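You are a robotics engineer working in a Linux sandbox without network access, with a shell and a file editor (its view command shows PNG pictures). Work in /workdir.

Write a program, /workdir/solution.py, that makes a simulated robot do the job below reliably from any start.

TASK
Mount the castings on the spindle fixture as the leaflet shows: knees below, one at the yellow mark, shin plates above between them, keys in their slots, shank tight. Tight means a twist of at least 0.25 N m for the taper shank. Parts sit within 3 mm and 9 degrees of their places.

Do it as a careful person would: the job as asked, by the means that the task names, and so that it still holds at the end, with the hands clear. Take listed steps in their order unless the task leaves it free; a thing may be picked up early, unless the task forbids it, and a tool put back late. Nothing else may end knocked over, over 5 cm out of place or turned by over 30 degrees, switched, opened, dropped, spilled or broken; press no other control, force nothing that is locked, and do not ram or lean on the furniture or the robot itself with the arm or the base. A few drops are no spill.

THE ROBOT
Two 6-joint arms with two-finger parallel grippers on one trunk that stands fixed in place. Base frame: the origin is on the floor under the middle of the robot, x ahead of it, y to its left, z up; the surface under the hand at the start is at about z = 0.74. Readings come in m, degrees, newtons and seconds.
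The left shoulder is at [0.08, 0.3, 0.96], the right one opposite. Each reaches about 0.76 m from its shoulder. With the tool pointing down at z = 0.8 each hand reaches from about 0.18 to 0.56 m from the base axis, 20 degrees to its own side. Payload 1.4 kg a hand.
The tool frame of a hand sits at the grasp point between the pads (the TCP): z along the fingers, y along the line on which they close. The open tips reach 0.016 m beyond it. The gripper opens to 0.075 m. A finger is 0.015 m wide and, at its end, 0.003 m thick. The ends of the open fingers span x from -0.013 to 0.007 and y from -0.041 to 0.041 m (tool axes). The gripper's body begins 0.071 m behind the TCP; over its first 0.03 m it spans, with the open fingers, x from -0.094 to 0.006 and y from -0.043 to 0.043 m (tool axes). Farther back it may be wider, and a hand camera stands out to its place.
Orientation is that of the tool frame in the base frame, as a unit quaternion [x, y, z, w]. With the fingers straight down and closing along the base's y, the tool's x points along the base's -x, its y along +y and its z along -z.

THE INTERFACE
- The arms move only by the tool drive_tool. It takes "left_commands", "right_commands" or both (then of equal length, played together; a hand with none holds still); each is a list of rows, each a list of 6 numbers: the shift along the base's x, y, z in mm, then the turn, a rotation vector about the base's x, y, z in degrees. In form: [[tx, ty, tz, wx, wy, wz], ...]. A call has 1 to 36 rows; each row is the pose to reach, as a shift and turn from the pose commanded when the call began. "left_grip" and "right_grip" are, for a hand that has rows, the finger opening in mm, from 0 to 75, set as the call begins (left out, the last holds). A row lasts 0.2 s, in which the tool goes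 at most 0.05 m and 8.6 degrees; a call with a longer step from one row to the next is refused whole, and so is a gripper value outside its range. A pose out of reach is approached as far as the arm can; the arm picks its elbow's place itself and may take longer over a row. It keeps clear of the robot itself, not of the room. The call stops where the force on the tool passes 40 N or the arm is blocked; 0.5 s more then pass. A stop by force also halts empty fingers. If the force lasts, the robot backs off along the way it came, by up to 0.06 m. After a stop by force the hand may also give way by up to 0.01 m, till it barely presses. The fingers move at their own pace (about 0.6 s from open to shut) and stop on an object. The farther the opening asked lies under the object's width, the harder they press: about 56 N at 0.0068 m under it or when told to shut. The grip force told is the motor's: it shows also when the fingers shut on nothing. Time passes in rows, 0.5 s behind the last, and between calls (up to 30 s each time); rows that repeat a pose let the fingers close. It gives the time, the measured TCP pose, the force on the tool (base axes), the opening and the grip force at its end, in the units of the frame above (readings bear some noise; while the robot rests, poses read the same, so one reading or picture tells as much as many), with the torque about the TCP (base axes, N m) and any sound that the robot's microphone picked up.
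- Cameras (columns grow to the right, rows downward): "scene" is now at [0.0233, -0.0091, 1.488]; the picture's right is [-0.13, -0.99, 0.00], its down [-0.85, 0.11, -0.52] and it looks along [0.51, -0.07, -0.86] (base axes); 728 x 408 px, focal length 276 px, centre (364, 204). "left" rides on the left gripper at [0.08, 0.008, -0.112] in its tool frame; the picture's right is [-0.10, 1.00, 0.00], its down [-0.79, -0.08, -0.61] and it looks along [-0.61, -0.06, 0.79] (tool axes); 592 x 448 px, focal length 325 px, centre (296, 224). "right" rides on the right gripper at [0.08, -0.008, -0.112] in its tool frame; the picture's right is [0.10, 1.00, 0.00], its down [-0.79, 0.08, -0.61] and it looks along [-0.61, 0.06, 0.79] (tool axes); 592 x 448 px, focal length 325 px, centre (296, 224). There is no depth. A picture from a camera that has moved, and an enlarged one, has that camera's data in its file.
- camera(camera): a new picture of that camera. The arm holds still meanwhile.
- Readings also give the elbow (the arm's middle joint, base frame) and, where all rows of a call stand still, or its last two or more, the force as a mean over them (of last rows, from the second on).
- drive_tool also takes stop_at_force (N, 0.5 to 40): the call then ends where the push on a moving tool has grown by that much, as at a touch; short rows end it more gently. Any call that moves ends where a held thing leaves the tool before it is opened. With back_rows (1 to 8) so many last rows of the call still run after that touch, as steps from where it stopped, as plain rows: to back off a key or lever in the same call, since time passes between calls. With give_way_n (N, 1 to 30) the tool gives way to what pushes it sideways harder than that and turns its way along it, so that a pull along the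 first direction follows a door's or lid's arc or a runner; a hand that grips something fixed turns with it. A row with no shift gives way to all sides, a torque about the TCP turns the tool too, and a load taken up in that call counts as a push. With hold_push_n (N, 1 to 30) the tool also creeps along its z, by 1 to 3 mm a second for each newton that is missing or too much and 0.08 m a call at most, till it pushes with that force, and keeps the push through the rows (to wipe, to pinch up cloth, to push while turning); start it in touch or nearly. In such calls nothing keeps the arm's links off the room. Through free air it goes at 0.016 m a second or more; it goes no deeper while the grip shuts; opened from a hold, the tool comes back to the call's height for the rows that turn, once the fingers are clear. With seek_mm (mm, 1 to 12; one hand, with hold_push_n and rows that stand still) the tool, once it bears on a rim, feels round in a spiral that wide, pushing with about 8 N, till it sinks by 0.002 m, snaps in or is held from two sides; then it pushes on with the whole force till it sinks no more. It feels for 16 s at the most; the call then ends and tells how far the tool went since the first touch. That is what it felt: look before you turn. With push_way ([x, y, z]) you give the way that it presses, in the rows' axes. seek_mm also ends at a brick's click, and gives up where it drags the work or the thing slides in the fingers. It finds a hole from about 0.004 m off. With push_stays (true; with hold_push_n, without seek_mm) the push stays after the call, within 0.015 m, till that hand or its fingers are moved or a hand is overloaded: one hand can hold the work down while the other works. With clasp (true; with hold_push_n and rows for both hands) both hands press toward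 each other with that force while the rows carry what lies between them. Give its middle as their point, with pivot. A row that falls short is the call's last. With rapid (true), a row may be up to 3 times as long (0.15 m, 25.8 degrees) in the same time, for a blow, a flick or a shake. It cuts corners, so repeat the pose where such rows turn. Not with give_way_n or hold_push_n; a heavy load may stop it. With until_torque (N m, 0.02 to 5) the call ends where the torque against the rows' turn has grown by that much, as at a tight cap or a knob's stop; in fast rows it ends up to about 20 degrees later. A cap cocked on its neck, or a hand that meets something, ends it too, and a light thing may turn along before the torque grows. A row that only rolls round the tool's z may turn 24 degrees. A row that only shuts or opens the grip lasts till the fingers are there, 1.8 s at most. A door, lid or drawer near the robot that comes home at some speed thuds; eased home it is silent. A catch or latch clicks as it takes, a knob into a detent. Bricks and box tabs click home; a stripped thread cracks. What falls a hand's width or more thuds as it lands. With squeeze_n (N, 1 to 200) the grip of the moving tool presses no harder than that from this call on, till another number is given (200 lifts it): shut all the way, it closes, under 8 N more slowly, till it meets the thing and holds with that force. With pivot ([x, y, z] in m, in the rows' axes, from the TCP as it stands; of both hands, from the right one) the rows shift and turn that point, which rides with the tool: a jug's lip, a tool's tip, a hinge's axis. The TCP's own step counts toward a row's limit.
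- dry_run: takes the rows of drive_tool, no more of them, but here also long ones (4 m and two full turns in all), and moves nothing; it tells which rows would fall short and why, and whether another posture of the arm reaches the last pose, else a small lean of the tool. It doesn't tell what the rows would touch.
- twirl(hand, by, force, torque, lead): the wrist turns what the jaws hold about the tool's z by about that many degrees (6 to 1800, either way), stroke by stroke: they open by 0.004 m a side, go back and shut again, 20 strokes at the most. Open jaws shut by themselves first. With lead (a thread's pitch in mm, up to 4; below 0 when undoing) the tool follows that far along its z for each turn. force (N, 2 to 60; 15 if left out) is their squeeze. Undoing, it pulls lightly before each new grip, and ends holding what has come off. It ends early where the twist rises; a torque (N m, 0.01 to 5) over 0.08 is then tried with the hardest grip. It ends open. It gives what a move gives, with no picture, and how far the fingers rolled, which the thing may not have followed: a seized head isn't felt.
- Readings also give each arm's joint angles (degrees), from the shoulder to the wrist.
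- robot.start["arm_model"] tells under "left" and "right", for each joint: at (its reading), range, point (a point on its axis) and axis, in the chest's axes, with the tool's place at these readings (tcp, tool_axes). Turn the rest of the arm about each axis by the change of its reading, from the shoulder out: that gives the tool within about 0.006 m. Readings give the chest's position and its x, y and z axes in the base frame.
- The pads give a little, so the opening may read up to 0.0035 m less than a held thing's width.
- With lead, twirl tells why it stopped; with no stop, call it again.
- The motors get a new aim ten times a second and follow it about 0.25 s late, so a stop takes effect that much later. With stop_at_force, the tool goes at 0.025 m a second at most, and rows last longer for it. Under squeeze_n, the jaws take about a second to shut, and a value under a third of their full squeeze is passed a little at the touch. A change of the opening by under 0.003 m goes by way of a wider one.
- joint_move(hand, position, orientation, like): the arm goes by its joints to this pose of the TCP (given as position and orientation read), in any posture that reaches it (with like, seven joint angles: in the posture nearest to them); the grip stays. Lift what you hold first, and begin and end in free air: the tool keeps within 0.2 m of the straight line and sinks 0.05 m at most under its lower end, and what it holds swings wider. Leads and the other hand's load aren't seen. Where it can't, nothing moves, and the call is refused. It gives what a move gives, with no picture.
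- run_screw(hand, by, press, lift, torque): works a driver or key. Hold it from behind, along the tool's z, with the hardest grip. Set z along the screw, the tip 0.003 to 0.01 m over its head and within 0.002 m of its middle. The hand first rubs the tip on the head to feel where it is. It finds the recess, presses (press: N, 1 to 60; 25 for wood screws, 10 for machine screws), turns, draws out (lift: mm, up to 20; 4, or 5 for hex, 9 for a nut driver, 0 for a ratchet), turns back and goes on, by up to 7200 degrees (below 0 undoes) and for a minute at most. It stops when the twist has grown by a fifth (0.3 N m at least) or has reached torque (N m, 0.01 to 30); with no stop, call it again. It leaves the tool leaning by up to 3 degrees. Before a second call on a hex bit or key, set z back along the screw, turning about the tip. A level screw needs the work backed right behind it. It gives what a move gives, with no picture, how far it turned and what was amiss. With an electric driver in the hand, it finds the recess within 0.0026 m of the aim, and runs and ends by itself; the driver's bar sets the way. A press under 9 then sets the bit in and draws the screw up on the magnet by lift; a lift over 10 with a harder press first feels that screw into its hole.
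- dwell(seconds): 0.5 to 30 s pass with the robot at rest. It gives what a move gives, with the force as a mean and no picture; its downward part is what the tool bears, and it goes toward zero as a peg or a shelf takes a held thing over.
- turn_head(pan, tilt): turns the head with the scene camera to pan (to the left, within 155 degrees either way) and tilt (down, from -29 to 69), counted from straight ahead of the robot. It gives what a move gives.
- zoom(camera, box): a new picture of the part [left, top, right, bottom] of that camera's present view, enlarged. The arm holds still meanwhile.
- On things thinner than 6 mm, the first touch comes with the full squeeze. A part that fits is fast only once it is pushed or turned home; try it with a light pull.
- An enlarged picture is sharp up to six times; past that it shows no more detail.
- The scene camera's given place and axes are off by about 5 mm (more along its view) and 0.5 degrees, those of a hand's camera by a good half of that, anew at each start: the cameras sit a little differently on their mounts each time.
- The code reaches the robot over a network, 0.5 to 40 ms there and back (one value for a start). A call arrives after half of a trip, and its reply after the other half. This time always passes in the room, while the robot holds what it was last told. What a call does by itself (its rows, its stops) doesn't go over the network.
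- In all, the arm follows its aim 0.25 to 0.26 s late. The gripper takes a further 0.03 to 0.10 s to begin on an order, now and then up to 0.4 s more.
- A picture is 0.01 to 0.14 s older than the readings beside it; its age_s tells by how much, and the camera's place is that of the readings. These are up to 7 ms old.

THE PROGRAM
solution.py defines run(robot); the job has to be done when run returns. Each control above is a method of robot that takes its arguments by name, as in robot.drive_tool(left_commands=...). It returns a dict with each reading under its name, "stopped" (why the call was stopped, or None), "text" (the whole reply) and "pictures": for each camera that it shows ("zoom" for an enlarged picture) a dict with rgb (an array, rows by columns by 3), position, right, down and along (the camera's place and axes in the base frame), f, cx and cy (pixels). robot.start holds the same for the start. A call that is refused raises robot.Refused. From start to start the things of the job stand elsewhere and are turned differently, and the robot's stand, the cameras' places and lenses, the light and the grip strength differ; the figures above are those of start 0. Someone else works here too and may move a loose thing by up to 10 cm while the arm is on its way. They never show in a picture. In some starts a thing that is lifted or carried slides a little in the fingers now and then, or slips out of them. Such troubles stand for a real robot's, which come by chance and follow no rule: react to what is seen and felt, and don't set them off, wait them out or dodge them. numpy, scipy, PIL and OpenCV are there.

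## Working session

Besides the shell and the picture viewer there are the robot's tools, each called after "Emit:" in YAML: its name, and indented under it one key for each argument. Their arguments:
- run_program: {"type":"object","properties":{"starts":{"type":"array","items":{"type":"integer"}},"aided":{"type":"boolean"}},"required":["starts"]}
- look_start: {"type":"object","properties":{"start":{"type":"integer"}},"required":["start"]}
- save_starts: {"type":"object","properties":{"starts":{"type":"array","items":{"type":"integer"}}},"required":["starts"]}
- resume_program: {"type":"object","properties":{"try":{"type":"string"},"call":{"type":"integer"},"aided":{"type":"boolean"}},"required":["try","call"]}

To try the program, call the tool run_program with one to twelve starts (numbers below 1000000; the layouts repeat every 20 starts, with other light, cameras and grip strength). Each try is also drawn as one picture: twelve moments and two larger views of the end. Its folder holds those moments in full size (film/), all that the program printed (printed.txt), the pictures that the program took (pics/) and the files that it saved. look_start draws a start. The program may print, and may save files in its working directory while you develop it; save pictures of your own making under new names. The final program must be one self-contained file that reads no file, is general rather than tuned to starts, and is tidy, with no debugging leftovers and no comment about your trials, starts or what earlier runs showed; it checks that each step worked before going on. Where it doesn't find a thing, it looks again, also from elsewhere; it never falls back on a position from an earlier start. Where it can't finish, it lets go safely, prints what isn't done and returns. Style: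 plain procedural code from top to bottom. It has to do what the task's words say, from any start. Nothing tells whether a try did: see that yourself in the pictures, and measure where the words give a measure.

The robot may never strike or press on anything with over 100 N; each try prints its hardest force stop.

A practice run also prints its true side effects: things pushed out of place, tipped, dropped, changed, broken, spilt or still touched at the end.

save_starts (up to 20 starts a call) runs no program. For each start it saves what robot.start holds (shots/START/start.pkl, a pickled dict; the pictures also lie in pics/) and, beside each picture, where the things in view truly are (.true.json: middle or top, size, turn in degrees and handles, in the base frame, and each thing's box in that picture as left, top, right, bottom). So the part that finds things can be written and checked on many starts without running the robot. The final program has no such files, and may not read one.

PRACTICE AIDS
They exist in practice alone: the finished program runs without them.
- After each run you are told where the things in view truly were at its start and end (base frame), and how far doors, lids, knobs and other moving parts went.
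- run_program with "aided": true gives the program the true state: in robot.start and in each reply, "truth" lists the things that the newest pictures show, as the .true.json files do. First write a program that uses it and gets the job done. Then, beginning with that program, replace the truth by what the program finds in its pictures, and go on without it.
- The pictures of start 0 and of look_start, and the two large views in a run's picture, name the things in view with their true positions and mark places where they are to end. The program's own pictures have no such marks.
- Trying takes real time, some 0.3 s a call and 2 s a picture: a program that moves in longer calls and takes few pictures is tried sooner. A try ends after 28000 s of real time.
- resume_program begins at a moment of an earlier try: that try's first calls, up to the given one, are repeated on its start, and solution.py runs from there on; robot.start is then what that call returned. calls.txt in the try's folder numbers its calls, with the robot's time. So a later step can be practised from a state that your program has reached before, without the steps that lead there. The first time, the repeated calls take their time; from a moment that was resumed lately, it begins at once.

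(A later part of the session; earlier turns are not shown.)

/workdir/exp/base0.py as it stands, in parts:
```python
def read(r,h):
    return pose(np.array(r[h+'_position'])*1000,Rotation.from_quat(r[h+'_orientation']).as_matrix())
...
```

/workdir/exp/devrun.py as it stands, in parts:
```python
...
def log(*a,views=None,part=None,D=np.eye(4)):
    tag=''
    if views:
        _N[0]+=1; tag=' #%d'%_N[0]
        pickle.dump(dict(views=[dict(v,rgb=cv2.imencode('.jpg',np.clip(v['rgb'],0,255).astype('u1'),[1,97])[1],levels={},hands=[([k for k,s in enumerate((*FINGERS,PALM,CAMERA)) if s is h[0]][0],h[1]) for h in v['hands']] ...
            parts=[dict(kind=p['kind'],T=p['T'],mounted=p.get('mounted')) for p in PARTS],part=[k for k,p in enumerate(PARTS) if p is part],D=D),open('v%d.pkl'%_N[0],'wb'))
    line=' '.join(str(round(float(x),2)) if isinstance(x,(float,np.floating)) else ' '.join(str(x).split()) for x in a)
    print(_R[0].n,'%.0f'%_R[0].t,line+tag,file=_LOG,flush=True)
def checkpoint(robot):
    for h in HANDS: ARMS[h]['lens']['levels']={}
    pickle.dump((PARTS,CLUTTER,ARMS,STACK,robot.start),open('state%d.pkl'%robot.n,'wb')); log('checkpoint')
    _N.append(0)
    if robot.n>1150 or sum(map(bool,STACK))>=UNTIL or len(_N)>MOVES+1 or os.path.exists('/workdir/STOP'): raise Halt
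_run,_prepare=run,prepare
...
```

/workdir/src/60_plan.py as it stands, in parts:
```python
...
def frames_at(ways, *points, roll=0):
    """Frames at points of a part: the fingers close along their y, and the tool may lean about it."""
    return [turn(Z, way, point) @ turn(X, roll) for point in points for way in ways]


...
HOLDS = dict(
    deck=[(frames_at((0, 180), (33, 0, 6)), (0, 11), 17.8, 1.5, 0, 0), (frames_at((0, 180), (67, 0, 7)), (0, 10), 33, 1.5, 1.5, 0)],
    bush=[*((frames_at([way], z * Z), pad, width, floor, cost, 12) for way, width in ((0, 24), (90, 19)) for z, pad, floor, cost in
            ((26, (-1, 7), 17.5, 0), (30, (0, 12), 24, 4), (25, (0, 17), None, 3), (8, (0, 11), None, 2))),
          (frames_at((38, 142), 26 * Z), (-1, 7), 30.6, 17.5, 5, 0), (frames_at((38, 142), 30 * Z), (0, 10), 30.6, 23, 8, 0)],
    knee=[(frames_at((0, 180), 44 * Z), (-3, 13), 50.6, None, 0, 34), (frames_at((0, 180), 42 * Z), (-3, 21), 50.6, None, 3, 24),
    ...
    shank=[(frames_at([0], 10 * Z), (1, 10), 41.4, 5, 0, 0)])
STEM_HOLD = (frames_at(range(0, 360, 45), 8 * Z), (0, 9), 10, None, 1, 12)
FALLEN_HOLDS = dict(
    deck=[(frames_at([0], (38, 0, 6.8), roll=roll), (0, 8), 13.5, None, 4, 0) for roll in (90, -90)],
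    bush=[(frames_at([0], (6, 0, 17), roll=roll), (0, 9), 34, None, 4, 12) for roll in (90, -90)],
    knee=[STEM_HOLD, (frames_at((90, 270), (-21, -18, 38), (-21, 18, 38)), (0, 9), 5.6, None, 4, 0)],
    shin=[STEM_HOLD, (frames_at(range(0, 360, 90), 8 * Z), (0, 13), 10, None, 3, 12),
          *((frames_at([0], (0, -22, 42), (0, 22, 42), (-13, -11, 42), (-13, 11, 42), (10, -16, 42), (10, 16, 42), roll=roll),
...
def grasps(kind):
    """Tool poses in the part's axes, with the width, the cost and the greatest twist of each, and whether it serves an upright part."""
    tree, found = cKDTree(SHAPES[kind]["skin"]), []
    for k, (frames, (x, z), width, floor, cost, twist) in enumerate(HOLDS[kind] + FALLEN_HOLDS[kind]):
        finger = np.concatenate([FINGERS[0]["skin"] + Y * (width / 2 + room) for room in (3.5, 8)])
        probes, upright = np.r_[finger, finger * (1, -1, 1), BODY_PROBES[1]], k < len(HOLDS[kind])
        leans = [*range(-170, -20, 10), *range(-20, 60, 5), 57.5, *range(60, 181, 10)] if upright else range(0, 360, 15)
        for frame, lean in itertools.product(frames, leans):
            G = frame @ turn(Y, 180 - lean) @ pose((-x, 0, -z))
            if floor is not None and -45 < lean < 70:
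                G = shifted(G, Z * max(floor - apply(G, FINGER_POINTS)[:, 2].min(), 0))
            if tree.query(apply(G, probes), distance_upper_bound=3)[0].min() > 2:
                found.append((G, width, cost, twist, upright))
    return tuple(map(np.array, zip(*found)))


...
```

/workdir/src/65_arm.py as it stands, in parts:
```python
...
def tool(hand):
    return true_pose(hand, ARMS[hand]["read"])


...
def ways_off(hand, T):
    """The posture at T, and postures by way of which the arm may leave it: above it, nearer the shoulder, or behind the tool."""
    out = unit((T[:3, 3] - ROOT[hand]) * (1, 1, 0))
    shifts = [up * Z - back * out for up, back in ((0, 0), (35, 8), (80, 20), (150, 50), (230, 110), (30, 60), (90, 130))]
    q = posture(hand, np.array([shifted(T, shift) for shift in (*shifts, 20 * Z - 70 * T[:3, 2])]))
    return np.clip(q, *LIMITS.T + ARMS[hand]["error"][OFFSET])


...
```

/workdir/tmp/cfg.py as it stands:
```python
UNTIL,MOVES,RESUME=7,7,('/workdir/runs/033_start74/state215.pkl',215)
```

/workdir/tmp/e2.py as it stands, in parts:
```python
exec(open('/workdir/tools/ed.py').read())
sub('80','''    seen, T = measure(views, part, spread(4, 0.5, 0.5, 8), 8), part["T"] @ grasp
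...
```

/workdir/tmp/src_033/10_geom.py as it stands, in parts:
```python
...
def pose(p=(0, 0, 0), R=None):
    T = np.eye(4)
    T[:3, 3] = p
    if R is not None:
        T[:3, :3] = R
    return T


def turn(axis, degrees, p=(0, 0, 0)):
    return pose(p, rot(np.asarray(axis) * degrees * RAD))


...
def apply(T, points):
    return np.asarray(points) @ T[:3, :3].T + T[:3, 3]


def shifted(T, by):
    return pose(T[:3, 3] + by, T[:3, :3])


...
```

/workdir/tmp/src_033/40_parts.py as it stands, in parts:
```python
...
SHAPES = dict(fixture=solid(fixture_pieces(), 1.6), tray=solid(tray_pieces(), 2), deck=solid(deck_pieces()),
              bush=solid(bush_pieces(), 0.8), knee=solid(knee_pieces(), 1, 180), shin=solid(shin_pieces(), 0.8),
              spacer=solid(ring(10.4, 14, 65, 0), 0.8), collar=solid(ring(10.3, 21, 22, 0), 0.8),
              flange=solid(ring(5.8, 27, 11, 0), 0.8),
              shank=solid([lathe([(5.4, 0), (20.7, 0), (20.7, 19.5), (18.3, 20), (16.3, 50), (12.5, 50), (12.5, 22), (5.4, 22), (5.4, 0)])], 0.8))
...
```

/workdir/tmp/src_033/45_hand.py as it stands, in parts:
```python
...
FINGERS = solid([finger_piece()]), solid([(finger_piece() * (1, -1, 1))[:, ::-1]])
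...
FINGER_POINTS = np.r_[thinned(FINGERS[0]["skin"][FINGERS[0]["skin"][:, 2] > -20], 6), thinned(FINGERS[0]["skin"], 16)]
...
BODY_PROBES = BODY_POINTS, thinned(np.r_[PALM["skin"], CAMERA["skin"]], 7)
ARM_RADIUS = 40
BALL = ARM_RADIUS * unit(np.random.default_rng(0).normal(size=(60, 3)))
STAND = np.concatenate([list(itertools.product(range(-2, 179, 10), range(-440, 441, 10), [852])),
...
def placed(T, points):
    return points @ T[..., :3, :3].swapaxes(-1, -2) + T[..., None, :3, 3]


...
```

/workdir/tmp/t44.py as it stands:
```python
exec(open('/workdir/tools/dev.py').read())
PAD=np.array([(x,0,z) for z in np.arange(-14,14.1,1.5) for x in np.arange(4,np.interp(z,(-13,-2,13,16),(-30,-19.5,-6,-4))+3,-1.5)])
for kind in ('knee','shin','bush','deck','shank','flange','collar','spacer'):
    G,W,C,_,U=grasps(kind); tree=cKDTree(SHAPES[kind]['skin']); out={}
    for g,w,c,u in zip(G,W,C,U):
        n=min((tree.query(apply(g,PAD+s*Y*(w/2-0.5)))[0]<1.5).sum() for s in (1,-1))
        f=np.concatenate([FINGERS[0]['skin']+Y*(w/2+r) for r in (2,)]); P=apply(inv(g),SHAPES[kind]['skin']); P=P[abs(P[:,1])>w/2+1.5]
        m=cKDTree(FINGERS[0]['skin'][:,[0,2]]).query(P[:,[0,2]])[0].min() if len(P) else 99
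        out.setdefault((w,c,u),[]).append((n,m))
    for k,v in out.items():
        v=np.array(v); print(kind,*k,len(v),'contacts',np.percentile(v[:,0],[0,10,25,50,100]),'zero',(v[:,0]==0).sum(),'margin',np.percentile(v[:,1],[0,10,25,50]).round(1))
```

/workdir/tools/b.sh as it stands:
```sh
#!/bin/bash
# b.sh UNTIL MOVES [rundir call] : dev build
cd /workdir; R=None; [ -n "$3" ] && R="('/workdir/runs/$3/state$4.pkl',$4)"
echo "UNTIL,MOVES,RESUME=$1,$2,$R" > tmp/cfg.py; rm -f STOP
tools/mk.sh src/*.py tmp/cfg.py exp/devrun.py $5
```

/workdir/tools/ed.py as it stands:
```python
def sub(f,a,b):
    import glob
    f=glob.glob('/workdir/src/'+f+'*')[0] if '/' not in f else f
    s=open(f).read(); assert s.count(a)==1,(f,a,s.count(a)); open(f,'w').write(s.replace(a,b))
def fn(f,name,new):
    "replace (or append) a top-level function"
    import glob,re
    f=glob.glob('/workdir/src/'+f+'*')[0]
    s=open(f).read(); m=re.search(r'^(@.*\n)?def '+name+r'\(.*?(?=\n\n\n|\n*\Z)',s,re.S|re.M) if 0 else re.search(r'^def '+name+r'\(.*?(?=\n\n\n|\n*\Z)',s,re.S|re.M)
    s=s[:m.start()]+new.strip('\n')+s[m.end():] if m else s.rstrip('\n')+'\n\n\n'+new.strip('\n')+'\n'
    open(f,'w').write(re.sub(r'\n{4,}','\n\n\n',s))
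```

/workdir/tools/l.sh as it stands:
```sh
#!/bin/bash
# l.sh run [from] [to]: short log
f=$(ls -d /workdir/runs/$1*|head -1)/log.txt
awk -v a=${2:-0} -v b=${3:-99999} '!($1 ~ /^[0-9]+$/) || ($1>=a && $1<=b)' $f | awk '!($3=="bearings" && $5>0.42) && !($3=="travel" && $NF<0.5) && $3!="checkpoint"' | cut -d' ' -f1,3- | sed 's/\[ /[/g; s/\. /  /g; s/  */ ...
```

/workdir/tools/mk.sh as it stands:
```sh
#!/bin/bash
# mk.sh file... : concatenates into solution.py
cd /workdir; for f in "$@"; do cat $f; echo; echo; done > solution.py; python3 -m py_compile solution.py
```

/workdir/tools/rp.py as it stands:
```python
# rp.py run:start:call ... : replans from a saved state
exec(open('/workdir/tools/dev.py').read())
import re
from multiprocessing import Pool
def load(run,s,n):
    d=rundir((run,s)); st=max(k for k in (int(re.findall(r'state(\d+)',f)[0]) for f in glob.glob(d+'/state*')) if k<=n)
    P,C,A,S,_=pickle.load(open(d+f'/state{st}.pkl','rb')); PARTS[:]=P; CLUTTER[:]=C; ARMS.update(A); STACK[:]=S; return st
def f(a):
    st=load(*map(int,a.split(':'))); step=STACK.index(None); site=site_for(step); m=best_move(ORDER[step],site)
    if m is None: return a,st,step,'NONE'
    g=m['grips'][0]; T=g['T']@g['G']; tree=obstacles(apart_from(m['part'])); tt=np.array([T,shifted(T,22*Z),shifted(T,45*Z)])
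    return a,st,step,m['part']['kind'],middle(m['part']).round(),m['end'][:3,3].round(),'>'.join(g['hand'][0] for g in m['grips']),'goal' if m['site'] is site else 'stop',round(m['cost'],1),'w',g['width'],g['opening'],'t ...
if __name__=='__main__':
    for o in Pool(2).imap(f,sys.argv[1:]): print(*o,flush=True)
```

```bash
cd /workdir; cat > tmp/e.py <<'E'
exec(open('tools/ed.py').read())
sub('60','''STEM_HOLD = (frames_at(range(0, 360, 45), 8 * Z), (0, 9), 10, None, 1, 12)
''','''STEM_HOLDS = [(frames_at((90, 270), 8 * Z), (0, 9), 10, None, 1, 12), (frames_at(range(0, 360, 45), 5 * Z), (0, 9.5), 10, None, 2, 12)]
''')
sub('60','knee=[STEM_HOLD,','knee=[*STEM_HOLDS,')
sub('60','shin=[STEM_HOLD, (frames_at(range(0, 360, 90), 8 * Z)','shin=[*STEM_HOLDS, (frames_at(range(0, 360, 90), 7 * Z)')
E
python3 tmp/e.py; timeout 200 python3 -u tmp/t44.py | grep -E " 10.0 "; cat > tmp/t45.py <<'E'
exec(open('/workdir/tmp/t44.py').read().split('for kind')[0])
tree=cKDTree(SHAPES['knee']['skin'])
for frames,(x,z),w,*_ in HOLDS['knee']:
  for fr in frames:
    o=[]
    for lean in [*range(-170, 181, 10)]:
        g=fr @ turn(Y, 180 - lean) @ pose((-x, 0, -z))
        o.append('%2d'%min((tree.query(apply(g,PAD+s*Y*(w/2-0.5)))[0]<1.5).sum() for s in (1,-1)))
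    print(*o[:17],'|',*o[17:])
E
timeout 100 python3 tmp/t45.py
```

```text
knee 10.0 1 False 28 contacts [19.  22.  23.  24.5 30. ] zero 0 margin [ 5.4  5.8 11.7 14.1]
knee 10.0 2 False 112 contacts [13. 16. 17. 18. 23.] zero 0 margin [1.  3.5 4.5 5.5]
shin 10.0 1 False 28 contacts [19.   21.7  23.75 25.   35.  ] zero 0 margin [ 7.8  8.5 17.9 23.7]
shin 10.0 2 False 115 contacts [13. 16. 18. 19. 25.] zero 0 margin [1.  3.4 4.3 5.5]
shin 10.0 3 False 56 contacts [ 9. 10. 11. 13. 19.] zero 0 margin [2.7 3.4 4.8 7.7]
 0  0  0  0  0  4 12 19 26 33 40 42 47 48 40 42 41 | 38 35 36 37 36 34 35 34 32 30 23 18 12  9  5  1  0  0  0
 0  0  0  0  2  5  9 14 18 25 35 36 31 38 39 33 34 | 34 37 36 39 41 41 41 39 44 40 31 25 17 11  6  0  0  0  0
 0  0  0  0  0  2  7 14 16 27 33 33 34 38 36 35 31 | 30 27 30 27 30 33 25 26 23 18 11  9  4  2  0  0  0  0  0
 0  0  0  0  0  2  8 10 17 22 22 29 31 33 27 32 28 | 29 34 33 36 37 33 35 35 32 19 17 12  5  0  0  0  0  0  0
 0  0  0  0  0  0  0  0  0  5 11 19 21 30 33 31 37 | 38 34 31 32 32 30 29 29 31 31 30 23 24 15 12  6  3  2  0
 0  0  0  0  0  0  0  0  0  3  6 10 17 22 28 27 30 | 31 30 28 28 31 35 34 34 36 35 38 31 31 21 13 10  3  0  0
34 25 26 24 21 22 26 32 46 57 62 52 42 34 34 41 46 | 35 38 31 23 17 14 14 16 27 26 45 58 57 56 47 47 43 44 44
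39 27 29 25 22 18 23 32 38 53 57 48 39 29 32 36 43 | 31 41 35 29 23 17 16 18 27 32 47 58 63 55 53 46 44 42 48
```

```bash
cd /workdir; cat > tmp/e.py <<'E'
exec(open('tools/ed.py').read())
sub('45','''ARM_RADIUS = 40
''','''PAD_CORE = np.array([(x, 0, z) for z in range(-14, 12) for x in range(z - 13, 3)])
ARM_RADIUS = 40
''')
sub('60','''            if tree.query(apply(G, probes), distance_upper_bound=3)[0].min() > 2:
''','''            room, *pads = (tree.query(apply(G, points), distance_upper_bound=3)[0].min() for points in (probes, pad, pad * (1, -1, 1)))
            if room > 2 and max(pads) < 1.1:
''')
sub('60','''        finger = np.concatenate([FINGERS[0]["skin"] + Y * (width / 2 + room) for room in (3.5, 8)])
''','''        finger, pad = np.concatenate([FINGERS[0]["skin"] + Y * (width / 2 + room) for room in (3.5, 8)]), PAD_CORE + Y * (width / 2 - 0.3)
''')
sub('60','''    """Tool poses in the part's axes, with the width, the cost and the greatest twist of each, and whether it serves an upright part."""
''','''    """Tool poses, in the part's axes, in which both pads bear on the part and the fingers have room.

    With each come the width, the cost, the greatest twist, and whether it serves an upright part."""
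''')
sub('60','''knee=[*STEM_HOLDS, (frames_at((90, 270), (-21, -18, 38), (-21, 18, 38)), (0, 9), 5.6, None, 4, 0)],''','''knee=[*STEM_HOLDS, (frames_at((0, 180), (-20, 0, 45), (0, 0, 59), (21, 0, 45)), (-1, 7), 50.6, None, 2, 12),
          (frames_at((90, 270), (-21, -18, 38), (-21, 18, 38)), (0, 9), 5.6, None, 4, 0)],''')
E
python3 tmp/e.py; timeout 200 python3 -u tmp/t44.py | cut -c1-70 | head -40; cat tmp/drop3.py; sed -n 1,30p tmp/drop2.py
```

```text
knee 50.6 0 True 73 contacts [ 1.  11.2 26.  36.  48. ] zero 0 margin 
knee 50.6 3 True 67 contacts [ 2.  10.6 22.5 30.  38. ] zero 0 margin 
knee 50.6 4 True 67 contacts [ 3.  10.6 23.5 29.  40. ] zero 0 margin 
knee 48.0 1 True 90 contacts [13. 17. 25. 34. 63.] zero 0 margin [99. 
knee 10.0 1 False 28 contacts [19.  22.  23.  24.5 30. ] zero 0 margin
knee 10.0 2 False 112 contacts [13. 16. 17. 18. 23.] zero 0 margin [1.
knee 50.6 2 False 144 contacts [12.   16.   19.75 25.   73.  ] zero 0 
knee 5.6 4 False 24 contacts [17. 21. 22. 24. 31.] zero 0 margin [0.  
shin 59.0 0 True 90 contacts [10.  14.  16.  17.5 24. ] zero 0 margin 
shin 36.8 0 True 90 contacts [ 4.  5.  7. 12. 20.] zero 0 margin [99. 
shin 10.0 1 False 28 contacts [19.   21.7  23.75 25.   35.  ] zero 0 m
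shin 10.0 2 False 115 contacts [13. 16. 18. 19. 25.] zero 0 margin [1.
shin 10.0 3 False 56 contacts [ 9. 10. 11. 13. 19.] zero 0 margin [2.7
shin 4.3 3 False 176 contacts [ 23.  27.  30.  39. 117.] zero 0 margin
bush 24.0 0 True 45 contacts [ 50.  56.  57.  66. 157.] zero 0 margin 
bush 24.0 4 True 45 contacts [ 14.   15.4  19.   28.  156. ] zero 0 ma
bush 24.0 3 True 45 contacts [13.  16.4 21.  26.  98. ] zero 0 margin 
bush 24.0 2 True 45 contacts [ 36.   41.4  44.   58.  148. ] zero 0 ma
bush 19.0 0 True 45 contacts [ 50.   55.4  63.   76.  141. ] zero 0 ma
bush 19.0 4 True 45 contacts [ 18.  20.  24.  39. 130.] zero 0 margin 
bush 19.0 3 True 45 contacts [15.  21.4 25.  32.  89. ] zero 0 margin 
bush 19.0 2 True 45 contacts [ 30.   35.4  42.   64.  136. ] zero 0 ma
bush 30.6 5 True 90 contacts [12.  15.  17.  20.5 46. ] zero 0 margin 
bush 30.6 8 True 90 contacts [ 9. 11. 12. 14. 49.] zero 0 margin [99. 
bush 34.0 4 False 48 contacts [21.  26.7 33.  50.5 83. ] zero 0 margin
deck 17.8 0.0 True 27 contacts [19.  20.  21.5 24.  30. ] zero 0 margi
deck 33.0 1.5 True 74 contacts [28.   34.   42.25 48.   75.  ] zero 0 
deck 13.5 4.0 False 4 contacts [34.  35.2 37.  41.  49. ] zero 0 margi
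shank 41.4 0 True 45 contacts [23.  28.4 32.  35.  42. ] zero 0 margin
shank 34.0 4 False 16 contacts [31.  34.  35.5 37.5 47. ] zero 0 margi
shank 50.0 4 False 48 contacts [18.   19.7  26.25 48.   95.  ] zero 0 
flange 54 0 True 45 contacts [ 6.  10.8 14.  18.  23. ] zero 0 margin 
flange 11 3 False 24 contacts [ 37.    41.9   51.75  95.5  143.  ] zer
collar 42 0 True 45 contacts [32. 39. 41. 45. 60.] zero 0 margin [99. 
collar 22 3 False 24 contacts [ 29.   31.3  39.5  73.5 120. ] zero 0 m
spacer 28 0 True 45 contacts [ 53.  55.  64.  77. 113.] zero 0 margin 
spacer 28 1 True 45 contacts [ 32.  36.  39.  64. 111.] zero 0 margin 
spacer 28 3 False 48 contacts [ 28.   30.   31.   37.5 103. ] zero 0 m
exec(open('/workdir/tmp/drop2.py').read().split("if __name__")[0])
R=pickle.load(open('tmp/drops2.pkl','rb'))
for kind in sys.argv[1:]:
    print(kind,*['%d:%s(%.0f,%.0f,%.0f)t%.0f'%(i,w[:2],*(D[i]['rel'] if w in('high','fixture') else apply(D[i]['T'],SHAPES[kind]['middle'])-TABLE*Z),np.arccos(np.clip(D[i]['T'][2,2],-1,1))/RAD) for i,(w,c) in sorted(R.items(),key=lambda e:e[1][0]) if c>1e9 and D[i]['kind']==kind])
# pick feasibility of the simulated drops: drop2.py [redo] kinds
exec(open('/workdir/tools/rp.py').read().split("def f(a)")[0])
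D=pickle.load(open('tmp/drops.pkl','rb'))
def setup(d):
    load(*d['run']); part=PARTS[d['k']]; part['T']=d['T']
    PARTS[:]=[p for p in PARTS if p is part or p.get('mounted') or p['kind']!=d['kind'] or d['kind'] in ('deck',)]
    return part
def f(i):
    d=D[i]; part=setup(d); tray=[p for p in PARTS if p['kind']=='tray']
    where='high' if d['rel'][2]>48 and norm(d['rel'][:2])<130 else 'fixture' if (abs(d['rel'][:2])<95).all() else 'tray' if tray and (abs(apply(inv(tray[0]['T']),middle(part))[:2])<(90,138)).all() else 'table'
    c=(access(d['kind'],on_table(part['T']),obstacles(apart_from(part)),APPROACHES)[0]+grasps(d['kind'])[2]).min()
    return i,where,c
if __name__=='__main__':
    R=pickle.load(open('tmp/drops2.pkl','rb')) if os.path.exists('tmp/drops2.pkl') else {}
    for kind in [k for k in sys.argv[1:] if k in HOLDS]:
        I=[i for i,d in enumerate(D) if d['kind']==kind]; I=I[::2 if kind=='bush' else 1]
        for i,w,c in Pool(2).map(f,[i for i in I if i not in R or R[i][1]>7]): R[i]=w,c
        print(kind,*['%s %d: %d>10 %d inf;'%(w,len(c),sum(10<x<1e9 for x in c),sum(x>1e9 for x in c)) for w in ('table','tray','fixture','high') for c in [[R[i][1] for i in I if R[i][0]==w]]],flush=True)
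        pickle.dump(R,open('tmp/drops2.pkl','wb'))
```

```bash
cd /workdir; cat > tmp/t45.py <<'E'
exec(open('/workdir/tools/dev.py').read())
for kind,sel in (('knee',slice(0,3)),('shin',slice(0,2)),('flange',slice(0,1))):
 tree=cKDTree(SHAPES[kind]['skin'])
 for frames,(x,z),w,*_ in HOLDS[kind][sel]:
  for fr in frames:
    o=[]
    for lean in [*range(-170, 181, 10)]:
        g=fr @ turn(Y, 180 - lean) @ pose((-x, 0, -z))
        o.append('%2d'%min((tree.query(apply(g,PAD_CORE+s*Y*(w/2-0.3)))[0]<1.3).sum() for s in (1,-1)))
    print(*o[:17],'|',*o[17:])
E
timeout 100 python3 tmp/t45.py
```

```text
 0  0  0  0  0  3 10 21 31 41 54 60 61 59 60 60 51 | 52 42 39 49 47 53 45 46 44 40 35 21 16 13  4  2  0  0  0
 0  0  0  0  0  4  8 12 24 30 38 44 48 50 51 48 42 | 42 47 48 47 54 53 56 56 55 58 51 37 25 18  6  0  0  0  0
 0  0  0  0  0  0  6 15 24 38 45 46 48 47 41 37 34 | 38 33 31 34 37 37 33 28 24 24 15 10  4  0  0  0  0  0  0
 0  0  0  0  0  2  5 12 17 20 28 32 35 39 35 35 35 | 31 35 31 39 41 44 46 44 44 36 24 16  5  0  0  0  0  0  0
 0  0  0  0  0  0  0  0  0  0 11 20 31 38 37 47 38 | 43 44 37 35 32 30 34 37 37 35 33 32 22 21 12  9  4  0  0
 0  0  0  0  0  0  0  0  0  2  5 13 20 18 27 31 31 | 38 38 34 36 27 38 40 41 49 44 42 45 36 30 19 10  2  0  0
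27 22 19 19 22 22 22 21 20 28 27 23 22 26 24 22 20 | 19 25 21 21 23 25 26 30 27 25 33 30 27 27 30 28 27 23 23
20 22 24 25 23 25 29 33 25 27 30 28 30 27 26 27 29 | 21 21 22 22 22 19 19 22 26 21 23 27 25 25 23 21 22 25 19
17 11  8  5  6  5  9 10  9 17 19 18 18 17 10 11 15 | 16 11 10  5  6  4  6  7 14 16 17 19 18 17 11  8  8 11 13
16  9  6  4  6  5  8  9 12 19 20 17 18 17  9 10 15 | 13 12 11  5  6  5  8  9 15 13 17 16 16 16 12 11  8 12 16
 6  5  6  6  6  7  8  6  8 10 11 12 11 15 14 16 16 | 17 21 19 14 15 21 20 14 12 13  9 10  9 11 12 15 12 12 10
```

```bash
cd /workdir; cat > tmp/e.py <<'E'
exec(open('tools/ed.py').read())
fn('60','grasps','''def grasps(kind):
    """Tool poses, in the part's axes, in which both pads bear well on the part and the fingers have room.

    With each come the width, the cost, the greatest twist, and whether it serves an upright part."""
    tree, found = cKDTree(SHAPES[kind]["skin"]), []
    for k, (frames, (x, z), width, floor, cost, twist) in enumerate(HOLDS[kind] + FALLEN_HOLDS[kind]):
        tools, upright = [], k < len(HOLDS[kind])
        leans = [*range(-170, -20, 10), *range(-20, 60, 5), 57.5, *range(60, 181, 10)] if upright else range(0, 360, 15)
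        for frame, lean in itertools.product(frames, leans):
            G = frame @ turn(Y, 180 - lean) @ pose((-x, 0, -z))
            raised = floor is not None and -45 < lean < 70
            tools.append(shifted(G, Z * max(floor - apply(G, FINGER_POINTS)[:, 2].min(), 0)) if raised else G)
        finger, pad = np.concatenate([FINGERS[0]["skin"] + Y * (width / 2 + room) for room in (3.5, 8)]), PAD_CORE + Y * (width / 2 - 0.3)
        rooms, *pads = (tree.query(placed(np.array(tools), points), distance_upper_bound=3)[0]
                        for points in (np.r_[finger, finger * (1, -1, 1), BODY_PROBES[1]], pad, pad * (1, -1, 1)))
        bearing = np.sum(np.less(pads, 1.3), 2).min(0)
        found += [(G, width, cost, twist, upright) for G in np.array(tools)[(rooms.min(1) > 2) & (bearing > np.median(bearing) / 3)]]
    return tuple(map(np.array, zip(*found)))
''')
E
python3 tmp/e.py; timeout 200 python3 -u tmp/t44.py | cut -c1-60 | head -14;  rm tmp/drops2.pkl; timeout 400 python3 -u tmp/drop2.py knee shin | head
```

```text
knee 50.6 0 True 64 contacts [11.  23.6 33.  36.5 48. ] zero
knee 50.6 3 True 61 contacts [10. 17. 27. 30. 38.] zero 0 ma
knee 50.6 4 True 61 contacts [10. 19. 27. 30. 40.] zero 0 ma
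knee 48.0 1 True 90 contacts [13. 17. 25. 34. 63.] zero 0 ma
knee 10.0 1 False 28 contacts [19.  22.  23.  24.5 30. ] zer
knee 10.0 2 False 112 contacts [13. 16. 17. 18. 23.] zero 0 
knee 50.6 2 False 144 contacts [12.   16.   19.75 25.   73. 
knee 5.6 4 False 24 contacts [17. 21. 22. 24. 31.] zero 0 ma
shin 59.0 0 True 90 contacts [10.  14.  16.  17.5 24. ] zero
shin 36.8 0 True 90 contacts [ 4.  5.  7. 12. 20.] zero 0 ma
shin 10.0 1 False 28 contacts [19.   21.7  23.75 25.   35.  
shin 10.0 2 False 115 contacts [13. 16. 18. 19. 25.] zero 0 
shin 10.0 3 False 51 contacts [ 9.  10.  11.5 13.  19. ] zer
shin 4.3 3 False 163 contacts [ 23.  28.  30.  40. 117.] zer
knee table 151: 0>10 2 inf; tray 25: 2>10 1 inf; fixture 9: 0>10 1 inf; high 6: 0>10 0 inf;
shin table 116: 4>10 6 inf; tray 34: 0>10 1 inf; fixture 5: 2>10 2 inf; high 28: 4>10 13 inf;
```

```bash
cd /workdir; timeout 500 python3 -u tmp/plan.py 0 2 13 15 2>&1 | cut -c1-350 | head -30; tools/l.sh 032_start95 252 310 | grep -vE "watch|way round|PLACED bush|down|settled" | cut -c1-150 | head -50
```

```text
0: | 0dec r 7.3 w18 tilt15>15 table | 1bus l 4.4 w24 tilt35>35 table | 4kne l 5.4 w51 tilt35>35 bush | 5kne l 4.6 w51 tilt30>30 bush | 6kne l>r 8.7 w10 tilt62>30 goal | 12shi l 3.3 w37 tilt30>30 bush (90s)
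2: | 4kne l 4.4 w51 tilt40>40 bush | 5kne r 5.7 w51 tilt60>60 bush | 6kne l>r 10.8 w51 tilt32>55 goal | 11bus l 28.2 w19 tilt58>58 goal | 12shi l 3.7 w59 tilt58>58 bush (65s)
13: | 4kne l 4.5 w51 tilt35>35 bush | 5kne l 8.3 w51 tilt30>30 bush | 5kne l 4.1 w48 tilt70>70 goal | 6kne l>r 9.3 w10 tilt53>30 goal | 7spa r 4.8 w28 tilt58>58 goal | 12shi l 3.3 w37 tilt20>20 bush (72s)
15: | 1bus l 3.5 w24 tilt15>15 table | 4kne l 7.9 w51 tilt30>30 bush | 4kne r 4.7 w51 tilt35>35 bush | 5kne l 4.4 w51 tilt35>35 bush | 6kne l 32.1 w51 tilt51>10 bush | 12shi l 3.4 w37 tilt20>20 bush (88s)
252 measure knee 0.56 [1.4 0.8 0.5] [-2.2 3.2 -0.8] #39
252 PLACED knee [-0.4 -0.4 0.6] [-2.2 3.2 -0.8]
252 MOVE 6 knee l stop 14.46 50.6 [762.1 324.9 758.7] tilt 10.81
255 measure knee 0.46 [3.2 -0.4 -0.4] [-0.7 0.2 -1.7] #40
256 pick off [0.5 0.5 -0.9]
257 width 54.0 50.6 [4.1 -0.3 1.3]
259 NOTE failed
268 survey [('knee', 1)] #41
277 NOTE hunt knee [726.2 307.2 773 ] 0.32 [762.9 321.6 761.4] 0.25 #42
286 NOTE hunt knee [770.2 328.9 757.1] 0.53 [769.3 328.9 759.1] 0.43 #43
286 measure knee 0.48 [-0.5 0.6 0.4] [-1.4 0.1 0.5] #44
286 MOVE 6 knee l stop 22.13 50.6 [768.8 329.5 759.5] tilt 10.81
289 measure knee 0.43 [-4.4 1.2 0.6] [-0.2 1.1 4.5] #45
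290 pick off [0.3 0.6 2 ]
291 width 50.6 50.6 [2.2 -0.5 3.1]
292 lifted knee [-0.3 -0.3 7.3] [0.8 0.1 5.5 0.1 -0.5 0 ]
298 measure bush 0.61 [-0.2 0 1.3] [0 0.4 -0.3] #46
298 measure knee 0.54 [0.1 -0.7 -3.4] [-7.2 10.7 -0.5] #47
298 off [-5.6 -7.3 22 -7 10.3 0.9] [1.3 1.2 2.9 -0.1 -0.5 0.5]
298 NOTE swung [-0.7 -12.9 0.3] 20.0 19.16
309 measure knee 0.61 [0.2 1.7 -1.1] [0.2 0.4 0.4] #48
309 PLACED knee [-0 1.8 -1.1] [0.2 0.4 0.4]
309 MOVE 6 knee r goal 0.09 50.6 [428.2 1.1 822.3] tilt 30.25
```

```bash
cd /workdir; (timeout 300 python3 -u tools/rp.py 32:95:252 32:95:286 34:74:375 33:76:345 2>&1 | cut -c1-220| head); cat > tmp/t46.py <<'E'
import pickle,glob,os,numpy as np
def L(d):
    f=open(d+'/log.pkl','rb'); o=[]
    try:
        while 1: o.append(pickle.load(f))
    except Exception: return o
for d in sorted(glob.glob('/workdir/runs/02[568]*')+glob.glob('/workdir/runs/03[234]*')):
    l=L(d); g=[max(e[3]['left_grasp_force'],e[3]['right_grasp_force']) for e in l if 'left_grasp_force' in e[3]]; g=[x for x in g if x>15]
    dr=[(e[0],round(e[3]['time_s']),e[3]['stopped'][11:18],len(e[2].get('left_commands',e[2].get('right_commands',[])))) for e in l if e[3].get('stopped') and 'left the tool' in e[3]['stopped']]
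    print(os.path.basename(d),round(np.median(g)),*dr,end=' | ')
E
python3 tmp/t46.py
```

```text
32:95:252 252 6 knee [762. 325. 759.] [428.  -1. 789.] l stop 15.9 w 50.6 75.0 tilt 53 leeway [3.2 3.1 2.4] gaps [[18.6, 20.0, 20.0], [9.0, 20.0, 20.0]]
32:95:286 259 6 knee [765. 324. 758.] [428.  -1. 789.] l stop 16.3 w 50.6 75.0 tilt 53 leeway [4.  3.8 3. ] gaps [[20.0, 20.0, 20.0], [14.6, 20.0, 20.0]]
34:74:375 375 6 knee [344. 347. 772.] [427.  -1. 782.] l>r goal 9.3 w 10.0 26.0 tilt 29 leeway [39.2 35.  30.3] gaps [[20.0, 20.0, 20.0], [20.0, 20.0, 20.0]]
33:76:345 345 5 knee [ 385. -111.  778.] [524.  13. 784.] r>l goal 10.7 w 10.0 26.0 tilt 33 leeway [37.6 37.6 37.6] gaps [[20.0, 20.0, 20.0], [20.0, 20.0, 20.0]]
025_start32 54 (230, 452, 'row 7 (', 7) (510, 965, 'row 12 ', 20) | 025_start34 55 | 025_start38 50 | 025_start39 53 | 026_start40 56 | 026_start42 60 (350, 653, 'row 2 (', 5) (379, 694, 'row 14 ', 22) | 026_start43 54 | 026_start45 54 (612, 1082, 'row 12 ', 21) | 026_start47 58 (542, 968, 'row 8 (', 17) | 026_start53 53 | 026_start55 56 | 026_start56 52 | 028_start61 50 | 028_start64 55 | 028_start66 54 | 028_start68 58 | 028_start69 53 (301, 554, 'row 7 (', 7) | 028_start70 60 | 028_start71 53 | 028_start73 53 | 028_start75 56 | 028_start77 50 | 032_start69 53 (145, 292, 'row 10 ', 19) | 032_start70 60 | 032_start71 53 | 032_start82 60 | 032_start88 58 | 032_start89 53 (31, 59, 'row 8 (', 28) | 032_start93 53 | 032_start95 56 | 033_start108 58 | 033_start109 53 | 033_start60 56 | 033_start63 54 | 033_start65 54 (510, 969, 'row 7 (', 7) | 033_start67 58 | 033_start69 53 | 033_start74 55 (213, 439, 'row 7 (', 7) | 033_start76 52 | 033_start88 58 | 034_start74 55 (303, 652, 'row 10 ', 10) | 
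```

```bash
cd /workdir; tools/l.sh 033_start65 345 385 | cut -c1-230 | head -50; grep -c '!!' runs/03[23]*/log.txt | tr '\n' ' '
```

```text
346 measure deck 0.67 [-0.1 1.4 -1.3] [0 0.1 0.9] #55
346 off [-0.2 -0.1 81.9 0.2 0.3 0.4] [-0.2 0.5 1.2 0.2 -0.2 -0.2]
347 settled [0.1 0.5 77 0.3 0 -0 ]
348 down 70.2 [-0 0.7 70.1 0.3 0.1 -0.1]
349 down 64.1 [-0.9 0.7 64.7 0.3 0 0 ]
350 down 38.7 [-0.3 1 38.7 0.3 0 0 ]
351 down 32.73 [0.1 0.1 33.4 0.3 -0 -0.1]
352 down 7.42 [-0 1 8.2 0.2 -0.1 -0.2]
353 down -2.5 [0 1.5 1.5 0.3 -0.3 -0.1]
358 deck 0.51 0.85 0.95
358 measure deck 0.68 [0.3 -0.1 1.1] [-0 -0 -1.] #56
358 PLACED deck [0.5 -0.2 1.1] [-0 -0 -1.]
366 survey [] #57
366 MOVE 9 bush r goal 2.5 19.0 [325.3 -50.8 756.9] tilt 57.5
366 travel right [318.9 -51.8 815 ] lack 0.0 0.92
366 travel right [318.9 -51.8 815 ] lack 0.0 0.92
367 !! drive_tool None []
370 travel right [318.9 -51.8 815 ] lack 0.0 0.91
371 !! drive_tool None []
374 travel right [318.9 -51.8 815 ] lack 0.0 0.92
375 !! drive_tool None []
378 NOTE failed
378 watch left 3.03 10.48
379 watch right 3.1 7.75
382 deck 0.55 -0.53 0.26
382 measure knee 0.64 [-1 -0.6 0.1] [-0.9 -4 -0.8] #58
382 PLACED knee [1.3 -1.2 0.2] [-0.9 -4 -0.8]
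382 measure knee 0.56 [0.2 1.6 0.9] [-1.4 0 0.9] #59
382 PLACED knee [0.2 0.8 0.9] [-1.4 0 0.9]
382 measure knee 0.59 [0.4 -1.2 0.4] [3.6 0.1 0.1] #60
382 PLACED knee [0.4 0.9 0.5] [3.6 0.1 0.1]
382 MOVE 9 bush l goal 2.78 19.0 [380.6 373.4 757 ] tilt 55.0
384 measure bush 0.69 [-0 -0 0.] [0.3 -0.2 -0.1] #61
runs/032_start69/log.txt:1 runs/032_start70/log.txt:0 runs/032_start71/log.txt:0 runs/032_start82/log.txt:0 runs/032_start88/log.txt:10 runs/032_start89/log.txt:1 runs/032_start93/log.txt:0 runs/032_start95/log.txt:0 runs/033_start108/log.txt:0 runs/033_start109/log.txt:0 runs/033_start60/log.txt:1 runs/033_start63/log.txt:0 runs/033_start65/log.txt:4 runs/033_start67/log.txt:1 runs/033_start69/log.txt:0 runs/033_start74/log.txt:1 runs/033_start76/log.txt:0 runs/033_start88/log.txt:0 
```

```bash
cd /workdir; cat > tmp/t47.py <<'E'
exec(open('/workdir/tmp/t46.py').read().split('for d in')[0])
import sys
for e in L('/workdir/runs/'+sys.argv[1]):
    if int(sys.argv[2])<=e[0]<=int(sys.argv[3]):
        print(e[0],e[1],len(e[2].get('right_commands',e[2].get('left_commands',[]))),[l[:330] for l in e[3]['text'].split('\n') if 'reach' in l], e[3].get('right_position'),e[3].get('right_joint angles'),e[3].get('right_elbow'))
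E
python3 tmp/t47.py 033_start65 366 378 | head -20; grep -n "MOVE 1[01] bush\|travel right \[31" runs/033_start65/log.txt | head; cat src/20_kin.py
```

```text
366 zoom 0 [] None None None
367 drive_tool 26 ["right hand out of reach, approached as far as the arm can: row 24 (row 24: the arm would meet the robot's body; short by 0.029 m and 0.0 degrees)"] [0.3005, -0.0594, 0.8837] [60.4, -2.7, 0.0, 146.5, -9.0, 131.2, 35.1] [0.0642, -0.2928, 1.2237]
368 joint_move 0 [] [0.3003, -0.0598, 0.8832] [60.4, -2.7, 0.0, 146.6, -9.0, 131.2, 35.1] [0.0642, -0.2928, 1.2237]
369 joint_move 0 [] [0.3006, -0.0599, 0.8829] [60.3, -2.7, 0.0, 146.6, -8.9, 131.2, 35.1] [0.0642, -0.2928, 1.2237]
370 drive_tool 5 [] [0.2795, -0.0798, 0.929] [62.4, -16.6, 0.0, 144.8, 8.2, 132.5, 37.6] [0.0326, -0.3515, 1.2097]
371 drive_tool 5 ["right hand out of reach, approached as far as the arm can: row 3 (row 3: the arm would meet the robot's body; short by 0.03 m and 0.0 degrees)"] [0.2954, -0.0593, 0.8837] [61.3, -3.4, 0.0, 146.7, -7.5, 131.5, 36.4] [0.0612, -0.2976, 1.2293]
372 joint_move 0 [] [0.2953, -0.0593, 0.8836] [61.3, -3.4, 0.0, 146.7, -7.5, 131.5, 36.4] [0.0612, -0.2976, 1.2293]
373 joint_move 0 [] [0.2952, -0.0587, 0.8843] [61.4, -3.5, 0.0, 146.7, -7.6, 131.5, 36.4] [0.0612, -0.2976, 1.2293]
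374 drive_tool 5 [] [0.2743, -0.0792, 0.9305] [63.7, -17.2, 0.0, 144.7, 9.7, 133.3, 38.8] [0.035, -0.355, 1.2117]
375 drive_tool 6 ["right hand out of reach, approached as far as the arm can: row 3 (row 3: the arm would meet the robot's body; short by 0.01 m and 0.0 degrees)"] [0.2991, -0.0591, 0.8831] [60.6, -2.8, 0.0, 146.6, -8.8, 130.9, 34.7] [0.064, -0.2933, 1.2249]
376 joint_move 0 [] [0.299, -0.0591, 0.8831] [60.6, -2.9, 0.0, 146.6, -8.8, 130.9, 34.7] [0.064, -0.2933, 1.2249]
377 joint_move 0 [] [0.2988, -0.0589, 0.8831] [60.6, -2.9, 0.0, 146.6, -8.8, 130.9, 34.8] [0.064, -0.2933, 1.2249]
378 drive_tool 5 [] [0.2777, -0.0792, 0.9293] [62.9, -16.8, 0.0, 144.8, 8.4, 132.7, 37.1] [0.0363, -0.3515, 1.2146]
122:101 235 travel right [313.7 16.6 817. ] lack 0.0 0.05
440:366 709 travel right [318.9 -51.8 815. ] lack 0.0 0.92
441:366 709 travel right [318.9 -51.8 815. ] lack 0.0 0.92
443:370 725 travel right [318.9 -51.8 815. ] lack 0.0 0.91
445:374 730 travel right [318.9 -51.8 815. ] lack 0.0 0.92
495:404 778 MOVE 10 bush r goal 0.47 24.0 [325.3 -50.8 756.9] tilt 4.93
523:426 818 MOVE 11 bush l goal 0.42 19.0 [282.2 342.9 757. ] tilt 40.19
657:527 996 travel right [318.6 -11.4 883.3] lack 0.0 0.0
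658:527 996 travel right [318.6 -11.4 883.3] lack 0.0 0.0
726:577 1128 travel right [318.9 -14.2 883.3] lack 0.0 0.0
# ---------------------------------------------------------------- the arms' kinematics

UPPER_ARM, FOREARM, FOREARM_KINK = 264.0, np.hypot(245, 60), np.arctan2(60, 245)
SHOULDER_OUT, WRIST, TOOL = 20.0, 74.0, np.array([44.0, 0.0, 166.3])
ROOT = {"left": np.array([60.0, 300.0, 960.0]), "right": np.array([60.0, -300.0, 960.0])}
SIDE = {"left": -1, "right": 1}
LIMITS = np.array([[-148, 173], [-88, 118], [2, 175], [-88, 88], [2, 178], [-118, 118]]) * RAD

# The unknown errors of an arm: offset, sag under gravity and backlash of each joint, the pose of its base,
# the place of its tool, and a small rest that changes from pose to pose.
OFFSET, SAG, BACKLASH, BASE, TIP, REST = slice(0, 6), slice(6, 12), slice(12, 18), slice(18, 24), slice(24, 27), slice(27, 33)
ERROR_SPREAD = np.r_[np.array([0.8, 0.7, 1, 2.5, 2, 3, 0, 0.15, 0.5, 0.5, 1.2, 0.4, 0.15, 0.04, 0.03, 0.04, 0.1, 0.1]) * RAD,
                     13, 8, 4, 0.3 * RAD, 0.8 * RAD, 0, 2, 2, 2, np.diag(spread(0.9, 0.9, 0.25, 0.25))]


def links(hand, q):
    """The frames of the six joints and of the tool."""
    s = SIDE[hand]
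    steps = (pose(ROOT[hand], rot(Z * s * q[0])), pose(X * SHOULDER_OUT, rot(Y * q[1])),
             pose(Z * UPPER_ARM, rot(Y * q[2])), pose((-60, 0, 245), rot(Y * q[3])),
             pose(Z * WRIST, rot(X * s * (q[4] - np.pi / 2))), pose(R=rot(Z * s * q[5])), pose(TOOL))
    return list(itertools.accumulate(steps, np.matmul))


def forward(hand, q):
    return links(hand, q)[-1]


def inverse(hand, T):
    """Joint angles for tool poses."""
    s, R = SIDE[hand], T[..., :3, :3]
    w = T[..., :3, 3] - R @ TOOL - ROOT[hand]
    pan = np.arctan2(w[..., 1], w[..., 0])
    c, n = np.cos(pan)[..., None], np.sin(pan)[..., None]
    ahead, aside = c * R[..., 0, :] + n * R[..., 1, :], c * R[..., 1, :] - n * R[..., 0, :]
    pitch = np.arctan2(ahead[..., 2], R[..., 2, 2]) % (2 * np.pi)
    swing = np.arcsin(np.clip(-aside[..., 2], -1, 1))
    roll = np.arctan2(aside[..., 0], aside[..., 1])
    out = np.hypot(w[..., 0], w[..., 1]) - SHOULDER_OUT - WRIST * np.sin(pitch)
    up = w[..., 2] - WRIST * np.cos(pitch)
    bend = np.arccos(np.clip((out ** 2 + up ** 2 - UPPER_ARM ** 2 - FOREARM ** 2) / (2 * UPPER_ARM * FOREARM), -1, 1))
    lift = np.arctan2(out, up) - np.arctan2(FOREARM * np.sin(bend), UPPER_ARM + FOREARM * np.cos(bend))
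    elbow = bend + FOREARM_KINK
    return np.stack([s * pan, lift, elbow, pitch - lift - elbow, np.pi / 2 + s * swing, s * roll], -1)


def base_of(hand):
    return about(ROOT[hand], ARMS[hand]["error"][BASE])


def tool_at(hand, q):
    """Where the tool truly is at these true joint angles."""
    return base_of(hand) @ forward(hand, q) @ pose(ARMS[hand]["error"][TIP])


def posture(hand, T):
    """The true joint angles for true tool poses."""
    return inverse(hand, inv(base_of(hand)) @ T @ pose(-ARMS[hand]["error"][TIP]))


def leeway(hand, T):
    """By how many degrees the joints stay inside their range, as they stand and as they are read, for true tool poses."""
    q = np.array([inverse(hand, T), posture(hand, T) - ARMS[hand]["error"][OFFSET]])
    margin = np.minimum(q - LIMITS[:, 0], LIMITS[:, 1] - q).min(-1)
    return np.minimum(margin / RAD - 3, ((q[..., 2] - FOREARM_KINK) / RAD - 14) / 2).min(0)


def within_range(hand, q):
    """The tool pose of the nearest posture in which the elbow is a little bent and no joint is at its stop."""
    q = q + max(FOREARM_KINK + 10 * RAD - q[2], 0) * np.array([0, -0.49, 1, -0.51, 0, 0])
    return forward(hand, np.clip(q, LIMITS[:, 0] + RAD, LIMITS[:, 1] - RAD))


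def arm_line(hand, T):
    """Points along the arm from the wrist's motor to the elbow, for tool poses."""
    q = inverse(hand, T)
    pan, lift, pitch = SIDE[hand] * q[..., :1], q[..., 1:2], q[..., 1:4].sum(-1, keepdims=True)
    out = np.cos(pan) * X + np.sin(pan) * Y
    elbow = ROOT[hand] + out * (SHOULDER_OUT + UPPER_ARM * np.sin(lift)) + Z * UPPER_ARM * np.cos(lift)
    wrist = T[..., :3, 3] - T[..., :3, :3] @ TOOL
    hinge = wrist - WRIST * (out * np.sin(pitch) + Z * np.cos(pitch))
    motor = wrist + 42 * (Z * np.sin(pitch) - out * np.cos(pitch))
    return np.stack([motor, wrist, (wrist + hinge) / 2, *np.linspace(hinge, elbow, 7)], -2)
```

```bash
cd /workdir; cat > tmp/e.py <<'E'
exec(open('tools/ed.py').read())
sub('65','(30, 60), (90, 130))]','(30, 60), (90, 130), (110, -40))]')
sub('65','above it, nearer the shoulder, or behind the tool.','above it, nearer to the shoulder or farther, or behind the tool.')
E
python3 tmp/e.py; sed -i 's/robot.n>1150/robot.n>1250/' exp/devrun.py; tools/b.sh 99 99 "" ""; rm -rf tmp/src_035; cp -r src tmp/src_035
```

```text
(no output)
```

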